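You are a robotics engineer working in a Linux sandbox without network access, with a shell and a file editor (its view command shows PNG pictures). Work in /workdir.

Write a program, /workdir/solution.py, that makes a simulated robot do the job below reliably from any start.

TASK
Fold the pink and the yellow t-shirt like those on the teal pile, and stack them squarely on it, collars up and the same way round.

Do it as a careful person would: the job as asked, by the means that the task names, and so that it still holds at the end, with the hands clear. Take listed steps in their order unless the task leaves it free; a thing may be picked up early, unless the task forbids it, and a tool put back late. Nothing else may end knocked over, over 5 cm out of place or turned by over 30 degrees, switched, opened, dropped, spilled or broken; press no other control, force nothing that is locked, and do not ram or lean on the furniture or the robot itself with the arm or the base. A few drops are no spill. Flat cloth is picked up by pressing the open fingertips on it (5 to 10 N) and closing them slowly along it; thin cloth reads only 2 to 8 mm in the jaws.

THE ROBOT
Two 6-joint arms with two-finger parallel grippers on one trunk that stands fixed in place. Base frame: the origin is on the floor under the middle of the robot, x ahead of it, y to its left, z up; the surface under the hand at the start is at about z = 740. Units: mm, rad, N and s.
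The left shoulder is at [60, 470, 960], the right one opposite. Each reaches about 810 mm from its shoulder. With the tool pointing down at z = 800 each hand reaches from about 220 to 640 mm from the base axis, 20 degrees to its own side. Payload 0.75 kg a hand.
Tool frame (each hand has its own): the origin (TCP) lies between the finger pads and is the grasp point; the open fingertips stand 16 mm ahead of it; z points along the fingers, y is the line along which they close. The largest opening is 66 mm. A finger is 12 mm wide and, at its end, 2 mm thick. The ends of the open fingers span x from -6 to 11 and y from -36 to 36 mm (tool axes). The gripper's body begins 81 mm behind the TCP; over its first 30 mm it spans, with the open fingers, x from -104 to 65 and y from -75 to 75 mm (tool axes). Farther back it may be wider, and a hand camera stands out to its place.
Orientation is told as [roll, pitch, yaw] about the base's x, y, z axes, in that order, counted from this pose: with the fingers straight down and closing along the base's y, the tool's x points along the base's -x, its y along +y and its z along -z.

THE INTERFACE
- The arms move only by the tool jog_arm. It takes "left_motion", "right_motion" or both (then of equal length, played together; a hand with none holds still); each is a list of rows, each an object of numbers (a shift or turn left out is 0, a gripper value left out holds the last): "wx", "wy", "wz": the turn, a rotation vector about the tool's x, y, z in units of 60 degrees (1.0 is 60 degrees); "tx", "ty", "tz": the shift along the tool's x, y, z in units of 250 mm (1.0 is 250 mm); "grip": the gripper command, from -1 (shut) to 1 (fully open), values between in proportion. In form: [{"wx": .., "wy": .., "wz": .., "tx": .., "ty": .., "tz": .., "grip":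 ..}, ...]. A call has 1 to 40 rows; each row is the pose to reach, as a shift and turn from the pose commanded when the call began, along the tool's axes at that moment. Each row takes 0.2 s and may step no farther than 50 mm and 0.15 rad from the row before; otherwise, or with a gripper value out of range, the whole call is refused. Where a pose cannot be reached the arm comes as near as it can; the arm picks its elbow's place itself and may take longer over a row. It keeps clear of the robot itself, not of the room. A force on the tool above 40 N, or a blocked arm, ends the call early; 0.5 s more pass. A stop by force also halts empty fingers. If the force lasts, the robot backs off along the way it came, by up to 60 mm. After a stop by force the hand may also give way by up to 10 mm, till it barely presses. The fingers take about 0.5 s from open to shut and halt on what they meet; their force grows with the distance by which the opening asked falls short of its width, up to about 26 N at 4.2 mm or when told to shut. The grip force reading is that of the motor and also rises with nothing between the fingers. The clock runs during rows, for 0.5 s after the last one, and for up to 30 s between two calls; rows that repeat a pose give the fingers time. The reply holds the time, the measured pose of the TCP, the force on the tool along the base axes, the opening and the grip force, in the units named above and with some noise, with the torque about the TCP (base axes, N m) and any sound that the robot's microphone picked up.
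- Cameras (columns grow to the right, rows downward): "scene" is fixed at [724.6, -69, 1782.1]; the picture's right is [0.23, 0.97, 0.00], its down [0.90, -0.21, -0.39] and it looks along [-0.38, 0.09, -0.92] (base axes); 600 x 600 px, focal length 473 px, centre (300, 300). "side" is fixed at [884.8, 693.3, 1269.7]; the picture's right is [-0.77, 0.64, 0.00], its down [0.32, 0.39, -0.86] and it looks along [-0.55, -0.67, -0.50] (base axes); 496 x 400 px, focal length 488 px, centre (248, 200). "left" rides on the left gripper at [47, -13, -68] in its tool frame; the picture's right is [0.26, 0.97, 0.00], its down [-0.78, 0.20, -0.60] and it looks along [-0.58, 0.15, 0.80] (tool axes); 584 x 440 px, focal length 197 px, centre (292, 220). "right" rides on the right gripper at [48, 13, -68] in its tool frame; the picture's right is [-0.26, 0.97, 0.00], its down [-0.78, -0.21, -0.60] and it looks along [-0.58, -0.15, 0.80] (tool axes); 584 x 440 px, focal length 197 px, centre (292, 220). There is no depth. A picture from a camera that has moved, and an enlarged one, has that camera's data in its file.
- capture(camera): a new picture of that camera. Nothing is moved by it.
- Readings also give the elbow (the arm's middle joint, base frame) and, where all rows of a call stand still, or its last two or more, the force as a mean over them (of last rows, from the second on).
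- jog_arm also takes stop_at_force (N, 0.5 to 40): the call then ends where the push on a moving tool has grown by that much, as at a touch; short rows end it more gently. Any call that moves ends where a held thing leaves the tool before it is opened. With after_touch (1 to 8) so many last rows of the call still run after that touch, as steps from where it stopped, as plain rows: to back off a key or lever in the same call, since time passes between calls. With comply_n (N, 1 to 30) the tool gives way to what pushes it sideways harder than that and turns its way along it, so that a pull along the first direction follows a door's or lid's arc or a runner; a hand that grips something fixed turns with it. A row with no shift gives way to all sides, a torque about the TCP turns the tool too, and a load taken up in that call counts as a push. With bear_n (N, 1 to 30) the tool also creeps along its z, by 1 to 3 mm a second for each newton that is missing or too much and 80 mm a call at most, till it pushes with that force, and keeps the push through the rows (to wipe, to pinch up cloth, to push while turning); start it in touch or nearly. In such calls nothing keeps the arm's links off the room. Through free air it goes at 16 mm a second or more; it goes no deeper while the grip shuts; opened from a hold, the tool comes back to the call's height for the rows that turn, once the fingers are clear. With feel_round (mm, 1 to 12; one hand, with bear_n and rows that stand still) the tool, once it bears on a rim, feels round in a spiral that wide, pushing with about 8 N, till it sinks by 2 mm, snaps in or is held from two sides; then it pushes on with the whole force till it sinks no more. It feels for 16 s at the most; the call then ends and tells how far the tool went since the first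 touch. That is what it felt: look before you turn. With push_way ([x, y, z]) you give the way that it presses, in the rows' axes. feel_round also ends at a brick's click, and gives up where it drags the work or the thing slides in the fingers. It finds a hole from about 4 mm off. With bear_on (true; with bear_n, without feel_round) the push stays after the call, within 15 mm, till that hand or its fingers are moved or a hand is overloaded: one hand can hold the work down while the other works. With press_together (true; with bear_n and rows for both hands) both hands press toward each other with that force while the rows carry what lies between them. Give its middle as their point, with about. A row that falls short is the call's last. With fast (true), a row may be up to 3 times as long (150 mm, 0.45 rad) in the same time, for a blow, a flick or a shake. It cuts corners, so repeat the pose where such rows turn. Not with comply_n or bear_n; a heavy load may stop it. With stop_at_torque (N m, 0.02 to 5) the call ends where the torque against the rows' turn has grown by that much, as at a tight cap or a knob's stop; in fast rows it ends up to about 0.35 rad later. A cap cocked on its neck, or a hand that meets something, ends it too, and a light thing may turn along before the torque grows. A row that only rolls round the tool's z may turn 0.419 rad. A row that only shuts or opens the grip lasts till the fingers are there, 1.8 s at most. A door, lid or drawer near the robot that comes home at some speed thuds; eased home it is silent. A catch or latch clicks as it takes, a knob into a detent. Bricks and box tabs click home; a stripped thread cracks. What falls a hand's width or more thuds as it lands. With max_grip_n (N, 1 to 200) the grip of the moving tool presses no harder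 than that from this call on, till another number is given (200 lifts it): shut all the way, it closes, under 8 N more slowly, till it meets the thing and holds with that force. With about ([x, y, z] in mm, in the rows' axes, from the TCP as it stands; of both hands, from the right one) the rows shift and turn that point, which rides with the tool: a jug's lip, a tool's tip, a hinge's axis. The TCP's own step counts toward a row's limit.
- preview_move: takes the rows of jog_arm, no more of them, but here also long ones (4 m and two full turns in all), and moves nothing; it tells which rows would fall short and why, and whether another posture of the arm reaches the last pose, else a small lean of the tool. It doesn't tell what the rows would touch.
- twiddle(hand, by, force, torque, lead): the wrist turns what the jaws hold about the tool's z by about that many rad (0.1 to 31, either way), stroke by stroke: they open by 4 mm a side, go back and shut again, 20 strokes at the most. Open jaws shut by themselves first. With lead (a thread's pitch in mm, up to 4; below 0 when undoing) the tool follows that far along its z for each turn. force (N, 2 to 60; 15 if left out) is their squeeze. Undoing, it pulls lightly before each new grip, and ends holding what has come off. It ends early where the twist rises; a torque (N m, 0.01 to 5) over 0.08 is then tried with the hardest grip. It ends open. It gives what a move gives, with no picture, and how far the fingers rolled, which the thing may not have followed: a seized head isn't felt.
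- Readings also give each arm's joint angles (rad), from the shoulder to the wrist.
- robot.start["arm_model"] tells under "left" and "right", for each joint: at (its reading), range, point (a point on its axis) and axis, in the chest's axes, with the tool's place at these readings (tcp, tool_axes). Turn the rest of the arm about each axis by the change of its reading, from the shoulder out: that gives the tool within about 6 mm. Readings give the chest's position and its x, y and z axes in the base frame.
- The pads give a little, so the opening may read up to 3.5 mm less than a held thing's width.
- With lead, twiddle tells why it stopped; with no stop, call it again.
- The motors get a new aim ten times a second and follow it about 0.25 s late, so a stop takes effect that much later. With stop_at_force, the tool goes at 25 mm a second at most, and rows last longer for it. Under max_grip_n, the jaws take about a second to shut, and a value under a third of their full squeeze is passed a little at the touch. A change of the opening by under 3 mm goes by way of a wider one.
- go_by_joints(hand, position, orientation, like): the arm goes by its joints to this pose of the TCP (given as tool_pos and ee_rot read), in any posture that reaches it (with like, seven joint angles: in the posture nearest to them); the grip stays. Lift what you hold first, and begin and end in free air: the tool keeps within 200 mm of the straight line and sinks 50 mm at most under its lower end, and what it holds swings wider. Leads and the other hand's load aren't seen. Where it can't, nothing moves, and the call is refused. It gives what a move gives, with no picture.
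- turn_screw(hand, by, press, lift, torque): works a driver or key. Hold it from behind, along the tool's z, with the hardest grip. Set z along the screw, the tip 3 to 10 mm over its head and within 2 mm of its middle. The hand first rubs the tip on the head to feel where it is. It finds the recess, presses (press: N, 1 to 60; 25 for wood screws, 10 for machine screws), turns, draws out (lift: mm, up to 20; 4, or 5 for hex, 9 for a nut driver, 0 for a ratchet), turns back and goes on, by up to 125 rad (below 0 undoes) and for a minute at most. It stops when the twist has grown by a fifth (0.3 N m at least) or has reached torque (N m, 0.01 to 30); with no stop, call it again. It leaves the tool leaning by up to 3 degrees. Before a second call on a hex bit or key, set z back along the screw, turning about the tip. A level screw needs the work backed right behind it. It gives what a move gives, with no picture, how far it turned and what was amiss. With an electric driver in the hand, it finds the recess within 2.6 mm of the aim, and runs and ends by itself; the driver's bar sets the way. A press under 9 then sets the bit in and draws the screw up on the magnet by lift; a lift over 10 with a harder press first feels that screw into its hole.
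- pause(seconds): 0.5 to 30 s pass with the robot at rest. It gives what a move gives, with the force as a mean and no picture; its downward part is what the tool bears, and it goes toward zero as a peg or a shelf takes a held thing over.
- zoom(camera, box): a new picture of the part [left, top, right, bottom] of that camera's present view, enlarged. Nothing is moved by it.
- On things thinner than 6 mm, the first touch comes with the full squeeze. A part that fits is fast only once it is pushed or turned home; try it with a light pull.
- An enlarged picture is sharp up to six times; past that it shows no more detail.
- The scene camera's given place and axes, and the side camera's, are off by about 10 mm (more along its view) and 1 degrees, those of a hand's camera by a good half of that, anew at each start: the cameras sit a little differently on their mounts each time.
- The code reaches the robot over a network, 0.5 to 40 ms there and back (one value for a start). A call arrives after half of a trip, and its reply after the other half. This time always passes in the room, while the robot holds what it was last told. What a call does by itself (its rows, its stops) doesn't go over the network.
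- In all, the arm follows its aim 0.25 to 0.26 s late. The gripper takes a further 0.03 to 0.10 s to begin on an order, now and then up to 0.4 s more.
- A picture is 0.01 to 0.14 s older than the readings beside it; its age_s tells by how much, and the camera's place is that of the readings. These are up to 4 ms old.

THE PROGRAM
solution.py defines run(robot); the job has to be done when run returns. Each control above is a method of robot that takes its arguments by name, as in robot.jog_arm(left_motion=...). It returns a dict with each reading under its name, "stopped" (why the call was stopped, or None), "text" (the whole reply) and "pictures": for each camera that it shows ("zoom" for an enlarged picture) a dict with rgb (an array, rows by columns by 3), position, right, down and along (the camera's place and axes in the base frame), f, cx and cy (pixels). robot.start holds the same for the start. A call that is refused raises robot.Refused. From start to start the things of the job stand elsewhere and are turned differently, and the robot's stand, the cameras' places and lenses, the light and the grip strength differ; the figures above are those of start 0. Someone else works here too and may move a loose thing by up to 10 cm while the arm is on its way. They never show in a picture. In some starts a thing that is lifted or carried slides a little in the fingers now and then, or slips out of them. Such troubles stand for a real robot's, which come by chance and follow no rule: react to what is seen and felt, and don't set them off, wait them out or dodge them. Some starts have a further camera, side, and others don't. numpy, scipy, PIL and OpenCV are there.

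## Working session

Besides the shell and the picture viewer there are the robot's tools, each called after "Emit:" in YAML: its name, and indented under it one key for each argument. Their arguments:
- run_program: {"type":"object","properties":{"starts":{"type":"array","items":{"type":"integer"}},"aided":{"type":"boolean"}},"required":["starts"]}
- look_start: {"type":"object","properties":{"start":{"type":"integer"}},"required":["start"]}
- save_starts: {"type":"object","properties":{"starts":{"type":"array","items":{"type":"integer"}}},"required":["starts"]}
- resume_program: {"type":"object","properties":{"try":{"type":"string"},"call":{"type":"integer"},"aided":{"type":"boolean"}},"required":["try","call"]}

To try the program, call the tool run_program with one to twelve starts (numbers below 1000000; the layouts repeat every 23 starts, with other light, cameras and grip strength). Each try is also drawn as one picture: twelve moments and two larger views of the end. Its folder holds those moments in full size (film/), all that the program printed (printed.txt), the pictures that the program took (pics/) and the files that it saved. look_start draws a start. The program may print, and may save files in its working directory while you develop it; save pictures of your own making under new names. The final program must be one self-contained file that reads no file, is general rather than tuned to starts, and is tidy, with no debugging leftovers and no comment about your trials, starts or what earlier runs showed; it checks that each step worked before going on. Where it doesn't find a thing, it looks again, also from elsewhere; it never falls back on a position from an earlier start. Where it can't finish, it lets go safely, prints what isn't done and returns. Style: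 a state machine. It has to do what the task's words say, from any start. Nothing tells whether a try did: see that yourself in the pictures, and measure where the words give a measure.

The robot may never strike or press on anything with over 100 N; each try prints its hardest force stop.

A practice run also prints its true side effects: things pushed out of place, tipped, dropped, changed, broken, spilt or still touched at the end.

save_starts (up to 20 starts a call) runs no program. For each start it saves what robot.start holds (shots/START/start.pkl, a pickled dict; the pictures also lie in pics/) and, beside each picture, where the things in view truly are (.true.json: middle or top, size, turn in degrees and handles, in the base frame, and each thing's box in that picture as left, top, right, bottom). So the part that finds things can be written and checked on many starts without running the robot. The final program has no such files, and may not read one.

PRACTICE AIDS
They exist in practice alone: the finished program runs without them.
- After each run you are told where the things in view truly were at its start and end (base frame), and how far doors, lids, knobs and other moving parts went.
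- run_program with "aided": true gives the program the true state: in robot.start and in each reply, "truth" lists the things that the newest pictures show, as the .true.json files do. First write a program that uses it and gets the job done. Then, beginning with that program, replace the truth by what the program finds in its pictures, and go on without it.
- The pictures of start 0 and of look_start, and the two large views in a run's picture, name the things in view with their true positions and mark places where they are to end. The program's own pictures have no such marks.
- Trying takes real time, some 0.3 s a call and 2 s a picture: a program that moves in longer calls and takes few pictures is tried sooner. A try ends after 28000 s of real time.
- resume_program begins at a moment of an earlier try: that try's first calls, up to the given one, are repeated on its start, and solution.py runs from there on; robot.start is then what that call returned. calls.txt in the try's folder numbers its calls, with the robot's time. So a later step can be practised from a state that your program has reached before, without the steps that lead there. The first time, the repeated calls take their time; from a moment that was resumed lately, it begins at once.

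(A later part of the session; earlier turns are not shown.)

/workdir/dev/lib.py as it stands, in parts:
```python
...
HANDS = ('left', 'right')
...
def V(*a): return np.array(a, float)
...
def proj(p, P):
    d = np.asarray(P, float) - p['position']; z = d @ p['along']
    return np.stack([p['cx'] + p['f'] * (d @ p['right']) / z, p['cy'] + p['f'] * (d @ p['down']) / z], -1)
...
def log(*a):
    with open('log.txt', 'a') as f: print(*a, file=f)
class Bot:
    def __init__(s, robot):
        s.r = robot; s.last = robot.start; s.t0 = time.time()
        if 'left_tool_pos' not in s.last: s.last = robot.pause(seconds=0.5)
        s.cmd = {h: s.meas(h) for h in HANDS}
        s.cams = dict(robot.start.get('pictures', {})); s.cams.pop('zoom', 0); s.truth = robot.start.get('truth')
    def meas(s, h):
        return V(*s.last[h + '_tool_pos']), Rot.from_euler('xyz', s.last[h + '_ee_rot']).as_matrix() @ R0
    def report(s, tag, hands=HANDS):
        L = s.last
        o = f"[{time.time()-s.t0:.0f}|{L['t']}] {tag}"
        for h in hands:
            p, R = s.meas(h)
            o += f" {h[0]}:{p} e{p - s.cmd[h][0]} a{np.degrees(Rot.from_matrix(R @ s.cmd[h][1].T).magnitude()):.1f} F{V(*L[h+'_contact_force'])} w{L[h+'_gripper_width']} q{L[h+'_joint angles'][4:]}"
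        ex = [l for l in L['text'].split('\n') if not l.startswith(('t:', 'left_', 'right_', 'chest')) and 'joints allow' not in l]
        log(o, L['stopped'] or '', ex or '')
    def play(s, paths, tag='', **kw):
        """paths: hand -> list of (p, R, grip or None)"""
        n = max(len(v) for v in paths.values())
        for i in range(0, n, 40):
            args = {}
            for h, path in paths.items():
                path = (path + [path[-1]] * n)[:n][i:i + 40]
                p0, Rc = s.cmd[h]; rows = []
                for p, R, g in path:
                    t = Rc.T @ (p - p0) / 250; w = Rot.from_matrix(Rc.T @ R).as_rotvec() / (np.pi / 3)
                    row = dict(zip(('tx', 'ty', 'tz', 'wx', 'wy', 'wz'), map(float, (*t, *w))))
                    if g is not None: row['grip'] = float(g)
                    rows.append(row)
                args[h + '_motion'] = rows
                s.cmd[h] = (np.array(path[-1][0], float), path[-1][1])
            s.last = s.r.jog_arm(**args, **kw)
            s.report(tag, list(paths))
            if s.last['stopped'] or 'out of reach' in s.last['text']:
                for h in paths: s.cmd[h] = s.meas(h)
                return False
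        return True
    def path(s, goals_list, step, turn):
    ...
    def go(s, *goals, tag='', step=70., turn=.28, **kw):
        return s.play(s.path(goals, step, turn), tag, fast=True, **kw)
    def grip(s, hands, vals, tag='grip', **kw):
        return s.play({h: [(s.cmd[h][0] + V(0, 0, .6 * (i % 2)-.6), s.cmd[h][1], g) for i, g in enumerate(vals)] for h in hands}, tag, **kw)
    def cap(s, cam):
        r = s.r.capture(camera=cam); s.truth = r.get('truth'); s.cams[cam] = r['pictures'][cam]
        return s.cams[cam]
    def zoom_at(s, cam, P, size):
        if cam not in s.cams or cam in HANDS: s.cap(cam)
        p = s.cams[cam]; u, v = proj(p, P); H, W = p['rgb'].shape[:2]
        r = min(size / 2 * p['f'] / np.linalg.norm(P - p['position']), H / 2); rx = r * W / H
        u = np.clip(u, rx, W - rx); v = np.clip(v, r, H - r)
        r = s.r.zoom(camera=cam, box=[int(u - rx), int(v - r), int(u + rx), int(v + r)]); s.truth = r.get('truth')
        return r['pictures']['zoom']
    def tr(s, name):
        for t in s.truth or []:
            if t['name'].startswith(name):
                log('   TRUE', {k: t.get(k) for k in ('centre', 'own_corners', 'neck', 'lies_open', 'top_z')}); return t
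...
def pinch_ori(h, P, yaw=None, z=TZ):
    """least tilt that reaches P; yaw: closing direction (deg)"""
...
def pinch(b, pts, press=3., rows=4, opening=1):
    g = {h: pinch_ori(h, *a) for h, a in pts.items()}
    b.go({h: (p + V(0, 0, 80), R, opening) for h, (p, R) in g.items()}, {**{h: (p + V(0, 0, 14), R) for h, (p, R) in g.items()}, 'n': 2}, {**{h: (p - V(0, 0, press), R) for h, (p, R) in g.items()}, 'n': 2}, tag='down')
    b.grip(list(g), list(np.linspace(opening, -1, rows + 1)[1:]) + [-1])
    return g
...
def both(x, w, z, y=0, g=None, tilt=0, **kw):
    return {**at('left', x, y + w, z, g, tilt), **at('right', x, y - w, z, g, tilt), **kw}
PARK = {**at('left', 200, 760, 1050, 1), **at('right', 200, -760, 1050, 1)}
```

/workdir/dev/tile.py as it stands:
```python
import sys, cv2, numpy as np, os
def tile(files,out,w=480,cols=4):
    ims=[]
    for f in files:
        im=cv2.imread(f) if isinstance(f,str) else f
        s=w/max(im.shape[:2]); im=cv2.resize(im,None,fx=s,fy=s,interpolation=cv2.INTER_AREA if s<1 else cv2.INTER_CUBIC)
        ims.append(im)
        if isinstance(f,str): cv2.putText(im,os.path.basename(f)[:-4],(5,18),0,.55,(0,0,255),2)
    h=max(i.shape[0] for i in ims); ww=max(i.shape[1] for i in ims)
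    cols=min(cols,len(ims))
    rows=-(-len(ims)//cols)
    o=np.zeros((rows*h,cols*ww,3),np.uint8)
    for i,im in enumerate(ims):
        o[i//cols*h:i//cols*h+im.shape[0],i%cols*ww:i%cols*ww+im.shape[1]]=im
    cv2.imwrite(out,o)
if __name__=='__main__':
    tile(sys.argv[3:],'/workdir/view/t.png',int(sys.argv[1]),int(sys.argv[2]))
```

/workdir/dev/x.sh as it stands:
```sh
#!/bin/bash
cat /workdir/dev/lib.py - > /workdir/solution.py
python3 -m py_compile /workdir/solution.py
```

View /workdir/view/t.png

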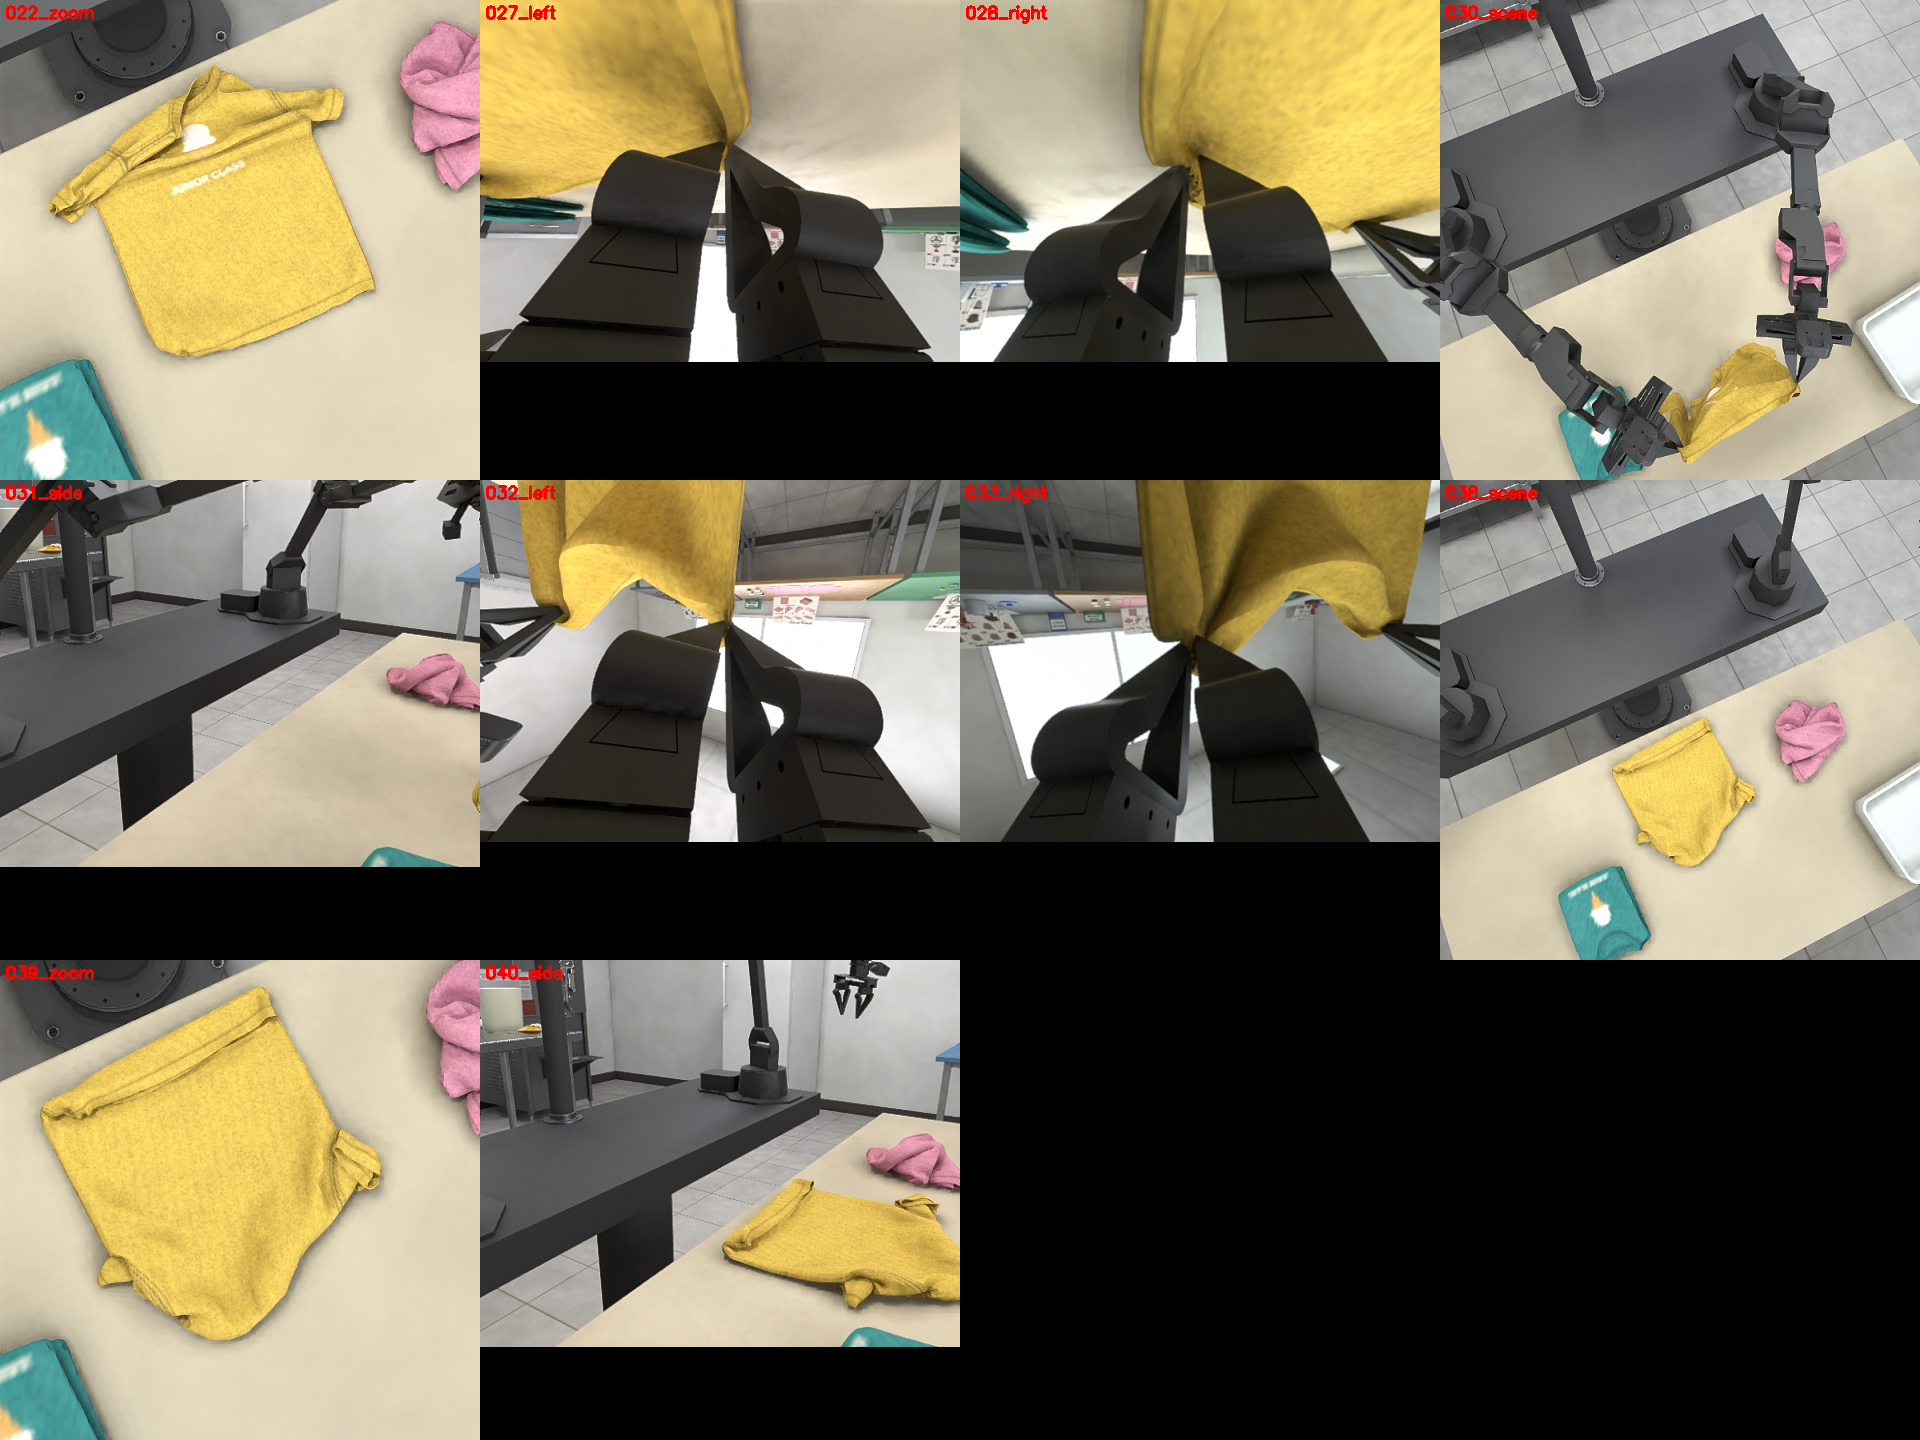

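```bash
cd /workdir; cat > dev/td.py <<'E'
import sys, json, cv2, numpy as np, os
sys.path.insert(0,'/workdir/dev')
from tile import tile
def load(f):
    p={k:np.array(v) for k,v in json.load(open(f[:-4]+'.json')).items()}; p['rgb']=cv2.imread(f)[...,::-1].copy(); return p
def proj(p, P):
    d = np.asarray(P, float) - p['position']; z = d @ p['along']
    return np.stack([p['cx'] + p['f'] * (d @ p['right']) / z, p['cy'] + p['f'] * (d @ p['down']) / z], -1)
def td(f,size=600,z=745,res=1.,c=None):
    p=load(f); H,W=p['rgb'].shape[:2]
    r=p['along']+((W/2-p['cx'])*p['right']+(H/2-p['cy'])*p['down'])/p['f']
    if c is None: c=p['position']+r*(z-p['position'][2])/r[2]
    x0,y0=round(c[0]/10)*10+size/2,round(c[1]/10)*10+size/2
    X,Y=np.meshgrid(np.arange(x0,x0-size,-res),np.arange(y0,y0-size,-res),indexing='ij')
    uv=proj(p,np.stack([X,Y,X*0+z],-1)).astype(np.float32)
    im=cv2.remap(p['rgb'],uv[...,0],uv[...,1],cv2.INTER_CUBIC)[...,::-1].copy()
    for x in range(0,1200,50):
        if x%100==0: cv2.putText(im,str(x),(0,int((x0-x)/res)+4),0,.45,(255,0,0),1)
        for y in range(-900,900,50): cv2.circle(im,(int((y0-y)/res),int((x0-x)/res)),1,(255,0,0),-1)
    for y in range(-900,900,100): cv2.putText(im,str(y),(int((y0-y)/res)-12,im.shape[0]-4),0,.45,(255,0,0),1)
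    cv2.putText(im,f.split('/')[-3][4:]+' '+os.path.basename(f)[:3],(40,18),0,.6,(0,0,255),2)
    return im
if __name__=='__main__':
    size=int(os.environ.get('SIZE',600)); z=float(os.environ.get('Z',745))
    tile([td(f,size,z,size/int(sys.argv[1])) if 'zoom' in f and load(f)['position'][2]>1600 else f for f in sys.argv[3:]],'/workdir/view/t.png',int(sys.argv[1]),int(sys.argv[2]))
E
python3 - <<'E'
s=open('/workdir/dev/lib.py').read()
s=s.replace("        s.cmd = {h: s.meas(h) for h in HANDS}\n","""        s.cmd = {h: s.meas(h) for h in HANDS}; s.hist = []
        if s.last['t'] > 1:
            import glob, pickle
            best = (8, None)
            for f in glob.glob('/workdir/runs/*/cmd.pkl'):
                for t, m, c in pickle.load(open(f, 'rb')):
                    d = abs(t - s.last['t']) + sum(np.linalg.norm(m[h] - s.cmd[h][0]) for h in HANDS) / 10
                    if d < best[0]: best = (d, c)
            log('resync', best[0])
            if best[1]: s.cmd = best[1]
            else:
                for h in HANDS: s.last = robot.go_by_joints(hand=h, position=s.last[h + '_tool_pos'], orientation=s.last[h + '_ee_rot'])
            s.report('sync')
""")
s=s.replace("            s.report(tag, list(paths))\n","""            s.report(tag, list(paths))
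            import pickle; s.hist.append((s.last['t'], {h: s.meas(h)[0] for h in HANDS}, dict(s.cmd))); pickle.dump(s.hist, open('cmd.pkl', 'wb'))
""")
open('/workdir/dev/lib.py','w').write(s)
E
python3 dev/td.py 700 1 runs/008_start2/pics/039_zoom.png; tail -2 runs/008_start2/calls.txt
```

```text
31 59.1 s zoom
32 59.1 s capture
```

View /workdir/view/t.png

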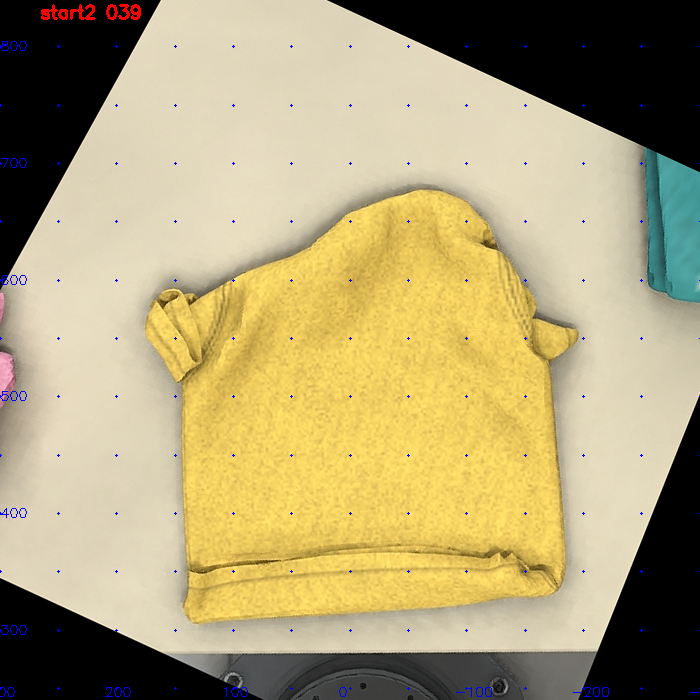

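```bash
cd /workdir; dev/x.sh <<'E'
def run(robot):
    b=Bot(robot); name='yellow'; t=b.tr(name)
    g=pinch(b,{'left':(V(590,85,0),),'right':(V(620,-115,0),)},opening=0.1,rows=1)
    w=98
    b.go(both(520,w,1000),both(420,w,1220),{'n':4},tag='spread')
    b.cap('scene');b.tr(name);b.cap('side');b.cap('left');b.cap('right')
    F=dict(step=149,turn=.44)
    b.go(*[both(x,w,z,**F) for x,z in [(490,1215),(610,1195),(690,1140),(705,1040),(640,930),(540,850),(450,800),(380,775),(340,768)]],tag='fling')
    b.grip(HANDS,[-.2])
    b.go(both(340,130,850),PARK)
    b.cap('scene'); b.zoom_at('scene',V(540,0,740),640); t=b.tr(name); b.cap('side')
E
```

```text
(no output)
```

Emit:
resume_program:
  try: "008_start2"
  call: 32
  aided: true

```text
start 2: the program ran to its end; ended at 82 s after 15 calls; force stops 0; side effects: none; picture: runs/009_start2/film.png
truly, at the start (base frame, mm): pink t-shirt middle [501.0, 382.0, 766.0], its own corners (two of the hem, then the upper outer ends) [[520.0, 378.0, 741.0], [479.0, 431.0, 741.0], [453.0, 464.0, 745.0], [576.0, 316.0, 741.0]], the middle of its top edge [487.0, 496.0, 741.0], 24% lying open; yellow t-shirt middle [427.0, -301.0, 766.0], its own corners (two of the hem, then the upper outer ends) [[416.0, -285.0, 741.0], [412.0, -352.0, 741.0], [409.0, -394.0, 745.0], [414.0, -202.0, 741.0]], the middle of its top edge [362.0, -396.0, 741.0], 24% lying open
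truly, at the end (base frame, mm): pink t-shirt middle [501.0, 382.0, 766.0], its own corners (two of the hem, then the upper outer ends) [[520.0, 378.0, 741.0], [479.0, 431.0, 741.0], [453.0, 464.0, 745.0], [576.0, 316.0, 741.0]], the middle of its top edge [487.0, 496.0, 741.0], 24% lying open; yellow t-shirt middle [414.0, 6.0, 750.0], its own corners (two of the hem, then the upper outer ends) [[477.0, -97.0, 741.0], [592.0, 108.0, 742.0], [399.0, 128.0, 758.0], [398.0, -125.0, 765.0]], the middle of its top edge [420.0, -4.0, 746.0], 52% lying open
```

```bash
cd /workdir; cat runs/009_start2/log.txt; python3 dev/td.py 480 4 $(ls runs/009_start*/pics/*.png|tail -7)
```

```text
resync 8
[1|60.6] sync l:[ 198.7  760.9 1047.7] e[-0.2 -0.2 -2. ] a0.5 F[1.4 3.3 3.9] w66.0 q[-0.003, 1.524, -0.005] r:[ 200.5 -759.6 1048.9] e[ 0.3 -0.7 -1.1] a0.2 F[ 0.7 -1.3  3.1] w66.4 q[-0.003, 1.518, 0.007]  
   TRUE {'centre': [497.0, -16.0, 750.0], 'own_corners': [[371.0, -142.0, 748.0], [364.0, 134.0, 758.0], [583.0, 150.0, 755.0], [536.0, -149.0, 741.0]], 'neck': [652.0, -15.0, 742.0], 'lies_open': 0.67, 'top_z': 776.0}
[6|64.5] down l:[587.9  85.4 762.5] e[ 1.9 -2.5 10.3] a0.6 F[-13.1   9.2  14.4] w35.8 q[0.0, 0.998, 0.003] r:[ 618.1 -115.7  762. ] e[ 2.7  2.2 10. ] a0.9 F[-5.4 -3.6 14. ] w36.2 q[0.003, 0.963, 0.005]  
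[16|67.0] grip l:[587.7  82.1 761.3] e[ 1.7 -5.8  9.1] a1.1 F[-9.1  6.  12.6] w4.0 q[-0.002, 0.995, 0.002] r:[ 616.  -111.2  761.6] e[0.6 6.7 9.6] a0.9 F[-12.8  -6.4  13.3] w3.4 q[0.002, 0.962, 0.005]  
[30|70.0] spread l:[ 424.5   93.9 1201. ] e[  4.5  -4.1 -19. ] a2.6 F[-3.8  5.2 -9.5] w4.0 q[-0.002, 1.66, -0.003] r:[ 424.4  -95.6 1198.3] e[  4.4   2.4 -21.7] a2.7 F[-0.2  0.5 -5.3] w3.4 q[0.0, 1.639, -0.003]  
   TRUE {'centre': [420.0, 3.0, 1079.0], 'own_corners': [[387.0, -108.0, 871.0], [369.0, 130.0, 895.0], [443.0, 105.0, 1118.0], [449.0, -110.0, 1104.0]], 'neck': [468.0, -11.0, 1118.0], 'lies_open': 0.17, 'top_z': 1206.0}
[51|73.2] fling l:[351.7 107.  766.1] e[11.7  9.  -1.9] a2.2 F[ 8.6 -4.7  6. ] w4.0 q[-0.005, 0.876, 0.009] r:[ 352.6 -103.8  765.2] e[12.6 -5.8 -2.8] a2.3 F[7.3 5.4 4.2] w3.4 q[0.0, 0.883, 0.01]  
[83|78.7] grip l:[346.3 107.3 764.5] e[ 6.3  9.3 -2.9] a1.8 F[-0.4  4.6  6.2] w26.7 q[-0.003, 0.885, 0.009] r:[ 348.6 -105.7  763.1] e[ 8.6 -7.7 -4.3] a1.8 F[4.1 0.7 4.4] w26.1 q[0.002, 0.881, 0.005]  
[90|81.6]  l:[ 200.8  754.7 1041.7] e[ 0.8 -5.3 -8.3] a1.5 F[-3.4 -5.5 -4.3] w65.9 q[-0.002, 1.517, -0.002] r:[ 199.8 -755.1 1043.7] e[-0.2  4.9 -6.3] a1.2 F[-3.2  6.1 -3.9] w66.1 q[0.0, 1.517, -0.007]  
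   TRUE {'centre': [414.0, 6.0, 750.0], 'own_corners': [[477.0, -97.0, 741.0], [592.0, 108.0, 742.0], [399.0, 128.0, 758.0], [398.0, -125.0, 765.0]], 'neck': [420.0, -4.0, 746.0], 'lies_open': 0.52, 'top_z': 782.0}
```

View /workdir/view/t.png

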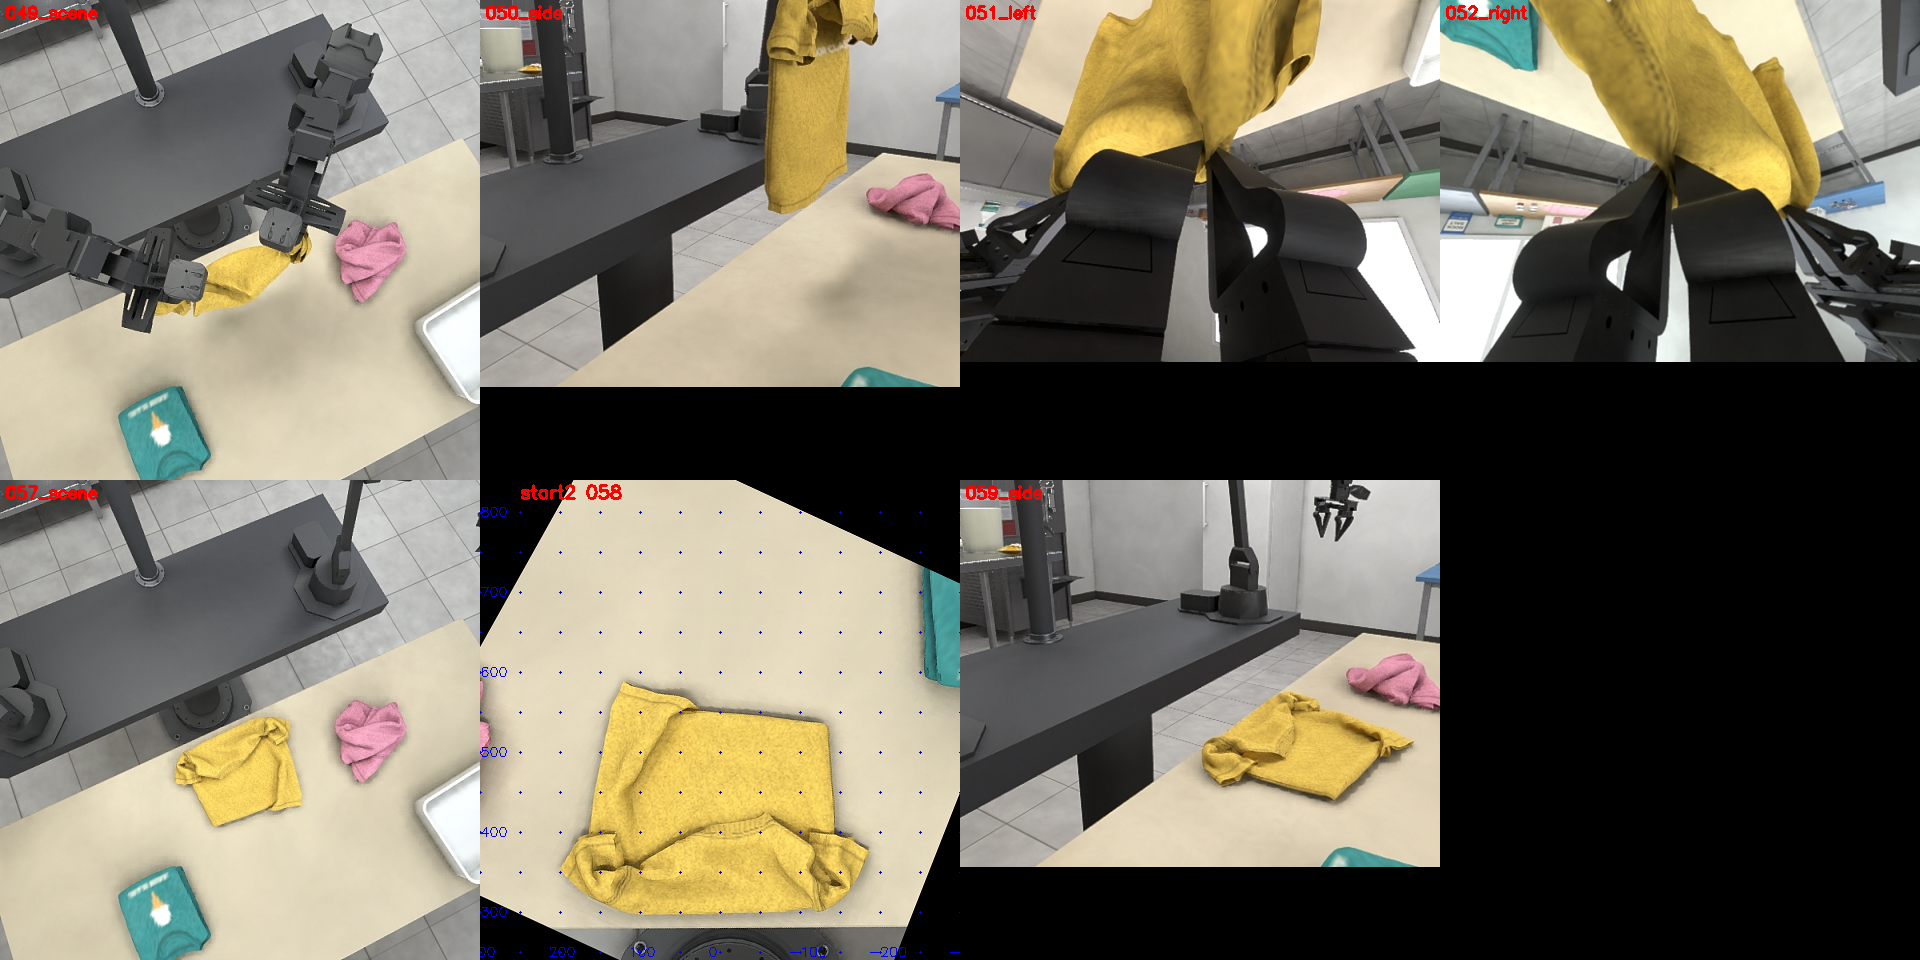

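```bash
cd /workdir; sed -n 33,42p runs/009_start2/calls.txt; sed -i "s/            s.report(tag, list(paths))/            s.report(tag + f'({len(rows)})', list(paths))/" dev/lib.py; dev/x.sh <<'E'
def run(robot):
    b=Bot(robot); name='yellow'; t=b.tr(name)
    w=98
    F=dict(step=149,turn=.44)
    T={'A':[(420,1150),(560,1150),(700,1150),(700,1150),(690,1060),(640,930),(560,820),(460,775)],
       'B':[(540,1150),(420,1150),(340,1150),(420,1150),(565,1150),(705,1150),(700,1060),(650,930),(570,820),(460,775)],
       'C':[(300,1130),(430,1130),(570,1130),(705,1150),(705,1080),(660,950),(590,830),(460,775)],
       'D':[(420,1100),(560,1100),(700,1130),(705,1060),(660,930),(570,820),(460,775)]}
    for k,tr in T.items():
        b.go(both(tr[0][0],w,tr[0][1]+30,tilt=50),both(tr[0][0],w,tr[0][1],tilt=50),{'n':4},tag='up')
        b.cap('side');b.tr(name)
        b.go(*[both(x,w,z,tilt=np.interp(z,[780,1050],[20,55]),**F) for x,z in tr[1:]],tag='fling'+k)
        b.cap('side');b.tr(name)
E
```

```text
33 59.9 s go_by_joints
34 60.6 s go_by_joints
35 64.5 s jog_arm
36 67.0 s jog_arm
37 70.0 s jog_arm
38 70.0 s capture
39 70.0 s capture
40 70.0 s capture
41 70.0 s capture
42 73.2 s jog_arm
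```

Emit:
resume_program:
  try: "009_start2"
  call: 38
  aided: true

```text
start 2: the program ran to its end; ended at 90 s after 16 calls; force stops 0; side effects: yellow shirt is still touched; picture: runs/010_start2/film.png
truly, at the start (base frame, mm): pink t-shirt middle [501.0, 382.0, 766.0], its own corners (two of the hem, then the upper outer ends) [[520.0, 378.0, 741.0], [479.0, 431.0, 741.0], [453.0, 464.0, 745.0], [576.0, 316.0, 741.0]], the middle of its top edge [487.0, 496.0, 741.0], 24% lying open; yellow t-shirt middle [427.0, -301.0, 766.0], its own corners (two of the hem, then the upper outer ends) [[416.0, -285.0, 741.0], [412.0, -352.0, 741.0], [409.0, -394.0, 745.0], [414.0, -202.0, 741.0]], the middle of its top edge [362.0, -396.0, 741.0], 24% lying open
truly, at the end (base frame, mm): pink t-shirt middle [501.0, 382.0, 766.0], its own corners (two of the hem, then the upper outer ends) [[520.0, 378.0, 741.0], [479.0, 431.0, 741.0], [453.0, 464.0, 745.0], [576.0, 316.0, 741.0]], the middle of its top edge [487.0, 496.0, 741.0], 24% lying open; yellow t-shirt middle [543.0, 3.0, 749.0], its own corners (two of the hem, then the upper outer ends) [[715.0, -83.0, 741.0], [675.0, 56.0, 742.0], [508.0, 151.0, 753.0], [531.0, -130.0, 769.0]], the middle of its top edge [550.0, -1.0, 748.0], 53% lying open; folded teal t-shirt middle [705.0, -341.0, 750.0], turned -91.0 degrees; folded teal t-shirt middle [695.0, -345.0, 771.0], turned -89.0 degrees
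```

```bash
cd /workdir; cut -c1-170 runs/010_start2/log.txt; python3 dev/td.py 400 4 $(ls runs/010_start*/pics/*.png|tail -8)
```

```text
resync 0.040000000000002936
[0|70.0] sync l:[ 424.5   93.8 1201. ] e[  4.5  -4.2 -19. ] a2.6 F[-3.8  4.7 -9.2] w3.9 q[-0.002, 1.66, -0.003] r:[ 424.3  -95.8 1198.5] e[  4.3   2.2 -21.5] a2.7 F[ 0.  
   TRUE {'centre': [420.0, 3.0, 1079.0], 'own_corners': [[387.0, -108.0, 871.0], [369.0, 130.0, 895.0], [443.0, 105.0, 1118.0], [449.0, -110.0, 1104.0]], 'neck': [468.0, 
[7|72.0] up(7) l:[ 423.4   95.1 1133. ] e[  3.4  -2.9 -17. ] a2.2 F[ 9.6 -8.3  3.7] w3.9 q[0.0, 0.771, -0.005] r:[ 422.   -96.5 1133.6] e[  2.    1.5 -16.4] a2.1 F[9.4 8.
   TRUE {'centre': [424.0, 2.0, 1010.0], 'own_corners': [[382.0, -97.0, 799.0], [389.0, 133.0, 822.0], [449.0, 87.0, 1051.0], [455.0, -103.0, 1034.0]], 'neck': [474.0, -1
[21|74.3] flingA(7) l:[460.9  98.6 768.5] e[ 0.9  0.6 -6.5] a1.0 F[ 7.9 -8.2 -0.4] w3.7 q[0.007, 0.574, -0.007] r:[462.5 -97.9 763.9] e[  2.5   0.1 -11.1] a1.4 F[ 8.3  8.
   TRUE {'centre': [542.0, 3.0, 748.0], 'own_corners': [[720.0, -50.0, 742.0], [658.0, 137.0, 742.0], [517.0, 125.0, 758.0], [539.0, -136.0, 766.0]], 'neck': [549.0, 1.0,
[34|77.1] up(11) l:[ 541.7   93.1 1132.9] e[  1.7  -4.9 -17.1] a1.8 F[ 8.3 -7.4  6.2] w3.9 q[0.0, 0.899, 0.003] r:[ 542.8  -95.2 1134.3] e[  2.8   2.8 -15.7] a2.0 F[6.9 5
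   TRUE {'centre': [539.0, 1.0, 1009.0], 'own_corners': [[490.0, -84.0, 799.0], [487.0, 122.0, 826.0], [541.0, 93.0, 1020.0], [569.0, -109.0, 1029.0]], 'neck': [615.0, -1
[51|80.0] flingB(9) l:[464.2  97.2 766.9] e[ 4.2 -0.8 -8.1] a0.4 F[ 7.7 -5.9  2.5] w3.8 q[0.0, 0.564, -0.007] r:[462.8 -96.5 764.4] e[  2.8   1.5 -10.6] a1.2 F[ 8.1  7.4 
   TRUE {'centre': [547.0, 1.0, 748.0], 'own_corners': [[722.0, -83.0, 742.0], [689.0, 141.0, 742.0], [513.0, 122.0, 753.0], [538.0, -137.0, 766.0]], 'neck': [553.0, -1.0
[62|82.8] up(11) l:[ 300.9   96.6 1119.2] e[  0.9  -1.4 -10.8] a1.8 F[ 6.  -6.1  3.7] w3.8 q[-0.005, 0.684, 0.002] r:[ 301.9  -97.9 1119.2] e[  1.9   0.1 -10.8] a1.7 F[4.
   TRUE {'centre': [297.0, 0.0, 994.0], 'own_corners': [[248.0, -96.0, 789.0], [248.0, 111.0, 810.0], [305.0, 90.0, 1009.0], [333.0, -102.0, 1014.0]], 'neck': [354.0, -8.
[77|85.3] flingC(7) l:[462.4  99.7 766.8] e[ 2.4  1.7 -8.2] a1.0 F[ 8.3 -8.2 -1.1] w3.8 q[0.005, 0.572, -0.014] r:[460.8 -99.8 764.4] e[  0.8  -1.8 -10.6] a1.0 F[ 8.2  7.
   TRUE {'centre': [546.0, 3.0, 750.0], 'own_corners': [[718.0, -74.0, 742.0], [661.0, 61.0, 742.0], [514.0, 143.0, 748.0], [532.0, -127.0, 769.0]], 'neck': [548.0, 1.0, 
[87|88.1] up(11) l:[ 422.8   97.8 1084.8] e[  2.8  -0.2 -15.2] a2.1 F[ 8.2 -6.8  3.2] w3.8 q[-0.002, 0.607, -0.002] r:[ 421.7  -99.3 1085.2] e[  1.7  -1.3 -14.8] a1.9 F[8
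   TRUE {'centre': [418.0, 1.0, 959.0], 'own_corners': [[377.0, -98.0, 755.0], [354.0, 86.0, 782.0], [429.0, 95.0, 974.0], [448.0, -109.0, 982.0]], 'neck': [479.0, -12.0,
[99|90.4] flingD(6) l:[462.4  98.1 767.3] e[ 2.4  0.1 -7.7] a0.5 F[ 8.  -6.3  1. ] w3.9 q[-0.009, 0.56, 0.005] r:[458.7 -97.3 764.8] e[ -1.3   0.7 -10.2] a0.8 F[ 7.7  7.2
   TRUE {'centre': [543.0, 3.0, 749.0], 'own_corners': [[715.0, -83.0, 741.0], [675.0, 56.0, 742.0], [508.0, 151.0, 753.0], [531.0, -130.0, 769.0]], 'neck': [550.0, -1.0,
```

View /workdir/view/t.png

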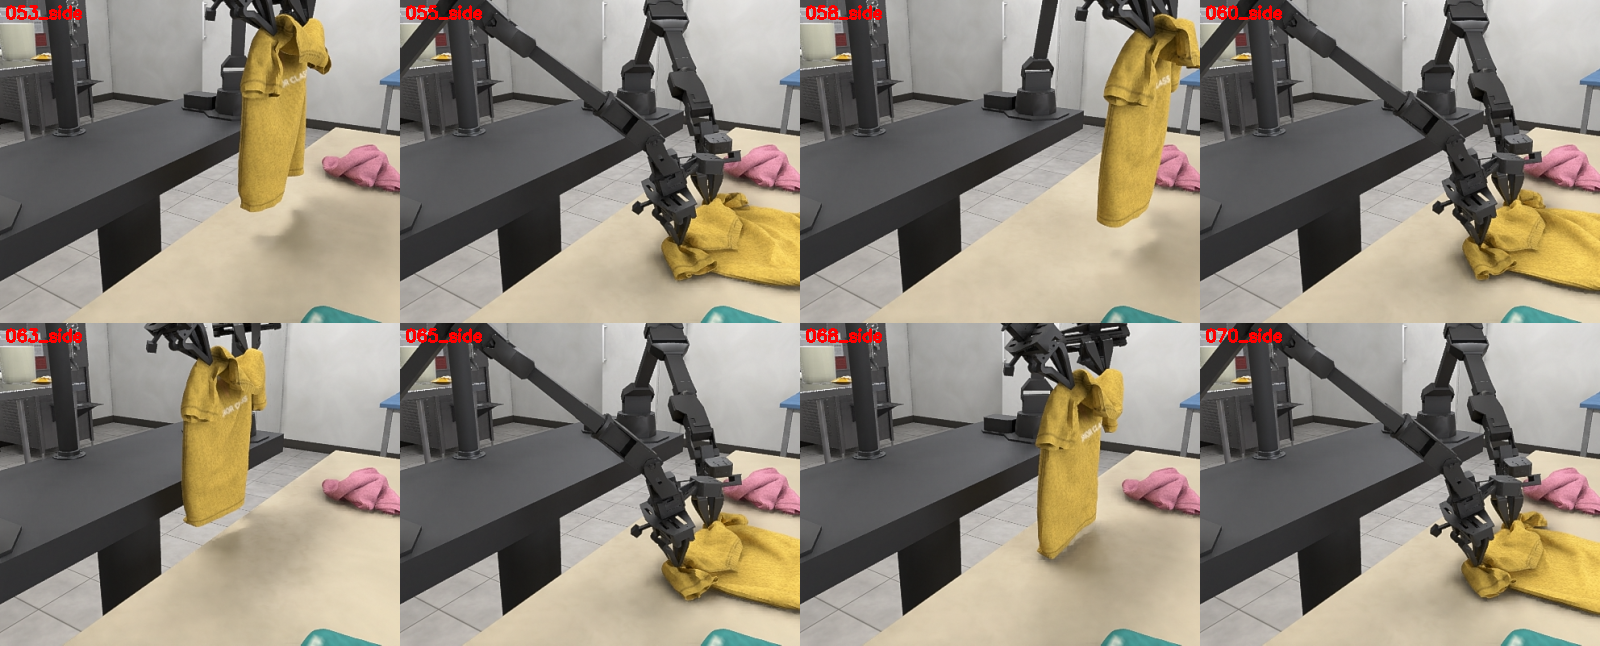

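```bash
cd /workdir; tail -1 runs/010_start2/calls.txt; cat >> dev/lib.py <<'E'
def pp(b, moves, opening=0.1, lift=40, press=2., tag='pp', step=45., ncl=4):
    """moves: hand -> (from, to[, yaw]) in one call"""
    g = {h: pinch_ori(h, m[0], *m[2:]) for h, m in moves.items()}
    e = {h: pinch_ori(h, m[1], *m[2:]) for h, m in moves.items()}
    Z = lambda d, z, gr=None, **k: {**{h: (p + V(0, 0, z), R, gr) for h, (p, R) in d.items()}, **k}
    b.go(Z(g, 70, opening), Z(g, 14, n=2), Z(g, -press, n=2), Z(g, -press - 1, -1, n=ncl), Z(g, lift, n=2), Z(e, lift, step=step), Z(e, 8, n=2), Z(e, 9, -.3, n=2), Z(e, 70, -.3), tag=tag)
E
dev/x.sh <<'E'
def run(robot):
    b=Bot(robot); name='yellow'; t=b.tr(name)
    b.go(both(700,98,1120),both(720,98,1080),both(600,98,900),both(420,98,770),both(420,98,771,g=-.3,n=3),both(420,98,850),tag='lay')
    b.cap('scene'); t=b.tr(name)
    N=V(*t['neck'])
    pp(b,{'left':(N+V(-10,20,0),V(300,10,0))})
    b.cap('scene'); t=b.tr(name)
    C=[V(*c) for c in t['own_corners']]
    pp(b,{'left':(C[2],V(440,215,0)),'right':(C[3],V(440,-215,0))},lift=25)
    b.go(PARK)
    b.zoom_at('scene',V(520,0,740),600); t=b.tr(name)
E
```

```text
54 90.4 s capture
```

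Emit:
resume_program:
  try: "009_start2"
  call: 38
  aided: true

```text
start 2: the program ran to its end; ended at 93 s after 7 calls; force stops 0; side effects: none; picture: runs/011_start2/film.png
truly, at the start (base frame, mm): pink t-shirt middle [501.0, 382.0, 766.0], its own corners (two of the hem, then the upper outer ends) [[520.0, 378.0, 741.0], [479.0, 431.0, 741.0], [453.0, 464.0, 745.0], [576.0, 316.0, 741.0]], the middle of its top edge [487.0, 496.0, 741.0], 24% lying open; yellow t-shirt middle [427.0, -301.0, 766.0], its own corners (two of the hem, then the upper outer ends) [[416.0, -285.0, 741.0], [412.0, -352.0, 741.0], [409.0, -394.0, 745.0], [414.0, -202.0, 741.0]], the middle of its top edge [362.0, -396.0, 741.0], 24% lying open
truly, at the end (base frame, mm): pink t-shirt middle [501.0, 382.0, 766.0], its own corners (two of the hem, then the upper outer ends) [[520.0, 378.0, 741.0], [479.0, 431.0, 741.0], [453.0, 464.0, 745.0], [576.0, 316.0, 741.0]], the middle of its top edge [487.0, 496.0, 741.0], 24% lying open; yellow t-shirt middle [498.0, 110.0, 750.0], its own corners (two of the hem, then the upper outer ends) [[630.0, -67.0, 742.0], [677.0, 142.0, 742.0], [507.0, 242.0, 748.0], [448.0, -1.0, 771.0]], the middle of its top edge [472.0, 201.0, 766.0], 58% lying open
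```

```bash
cd /workdir; cut -c1-230 runs/011_start2/log.txt; python3 dev/td.py 600 3 $(ls runs/011_start*/pics/*.png|tail -3); tail -1 runs/011_start2/calls.txt
```

```text
resync 0.040000000000002936
[0|70.0] sync l:[ 424.5   93.8 1201. ] e[  4.5  -4.2 -19. ] a2.6 F[-3.8  4.7 -9.2] w3.9 q[-0.002, 1.66, -0.003] r:[ 424.3  -95.8 1198.5] e[  4.3   2.2 -21.5] a2.7 F[ 0.  -0.5 -7. ] w3.6 q[0.0, 1.639, -0.003]  ['taken']
   TRUE {'centre': [420.0, 3.0, 1079.0], 'own_corners': [[387.0, -108.0, 871.0], [369.0, 130.0, 895.0], [443.0, 105.0, 1118.0], [449.0, -110.0, 1104.0]], 'neck': [468.0, -11.0, 1118.0], 'lies_open': 0.17, 'top_z': 1206.0}
[41|79.2] lay(19) l:[415.1 105.9 826.7] e[ -4.9   7.9 -23.3] a2.9 F[ 0.2  1.3 -5.9] w23.0 q[-0.002, 1.213, -0.003] r:[ 416.2 -106.8  827.5] e[ -3.8  -8.8 -22.5] a2.8 F[ 0.1  0.1 -3.6] w23.3 q[0.002, 1.213, -0.003]  
   TRUE {'centre': [504.0, 7.0, 749.0], 'own_corners': [[661.0, -64.0, 742.0], [659.0, 133.0, 742.0], [485.0, 148.0, 752.0], [483.0, -138.0, 771.0]], 'neck': [505.0, -6.0, 747.0], 'lies_open': 0.62, 'top_z': 780.0}
[62|84.4] pp(22) l:[369.2  51.8 778.6] e[ 69.2  41.8 -47.4] a11.1 F[-0.4 -0.7 -1. ] w23.6 q[-0.01, 1.079, 0.047] stopped in row 20 (left hand): the arm was blocked (hand on the other arm); the commanded pose is now the measured on
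   TRUE {'centre': [490.0, 14.0, 749.0], 'own_corners': [[659.0, -65.0, 742.0], [659.0, 133.0, 742.0], [471.0, 159.0, 751.0], [479.0, -126.0, 771.0]], 'neck': [394.0, 35.0, 784.0], 'lies_open': 0.66, 'top_z': 786.0}
[87|90.2] pp(21) l:[434.9 215.6 818.2] e[-5.1  0.6 -7.8] a1.2 F[-1.7  0.7 -4.8] w23.3 q[0.014, 0.997, -0.012] r:[ 409.6 -200.9  803.3] e[-30.4  14.1 -22.7] a5.8 F[-1.5 -1.3 -5.1] w23.1 q[0.007, 1.018, -0.009]  ['stops so far: 1']
[93|92.8] (10) l:[ 200.   757.  1035.2] e[  0.   -3.  -14.8] a2.6 F[-3.6 -6.7 -3.6] w66.1 q[0.026, 1.51, -0.021] r:[ 218.2 -747.4 1051.3] e[18.2 12.6  1.3] a4.5 F[-3.6  6.4 -4.2] w65.9 q[-0.033, 1.552, 0.024]  ['stops so far: 1']
   TRUE {'centre': [498.0, 110.0, 750.0], 'own_corners': [[630.0, -67.0, 742.0], [677.0, 142.0, 742.0], [507.0, 242.0, 748.0], [448.0, -1.0, 771.0]], 'neck': [472.0, 201.0, 766.0], 'lies_open': 0.58, 'top_z': 805.0}
45 92.8 s zoom
```

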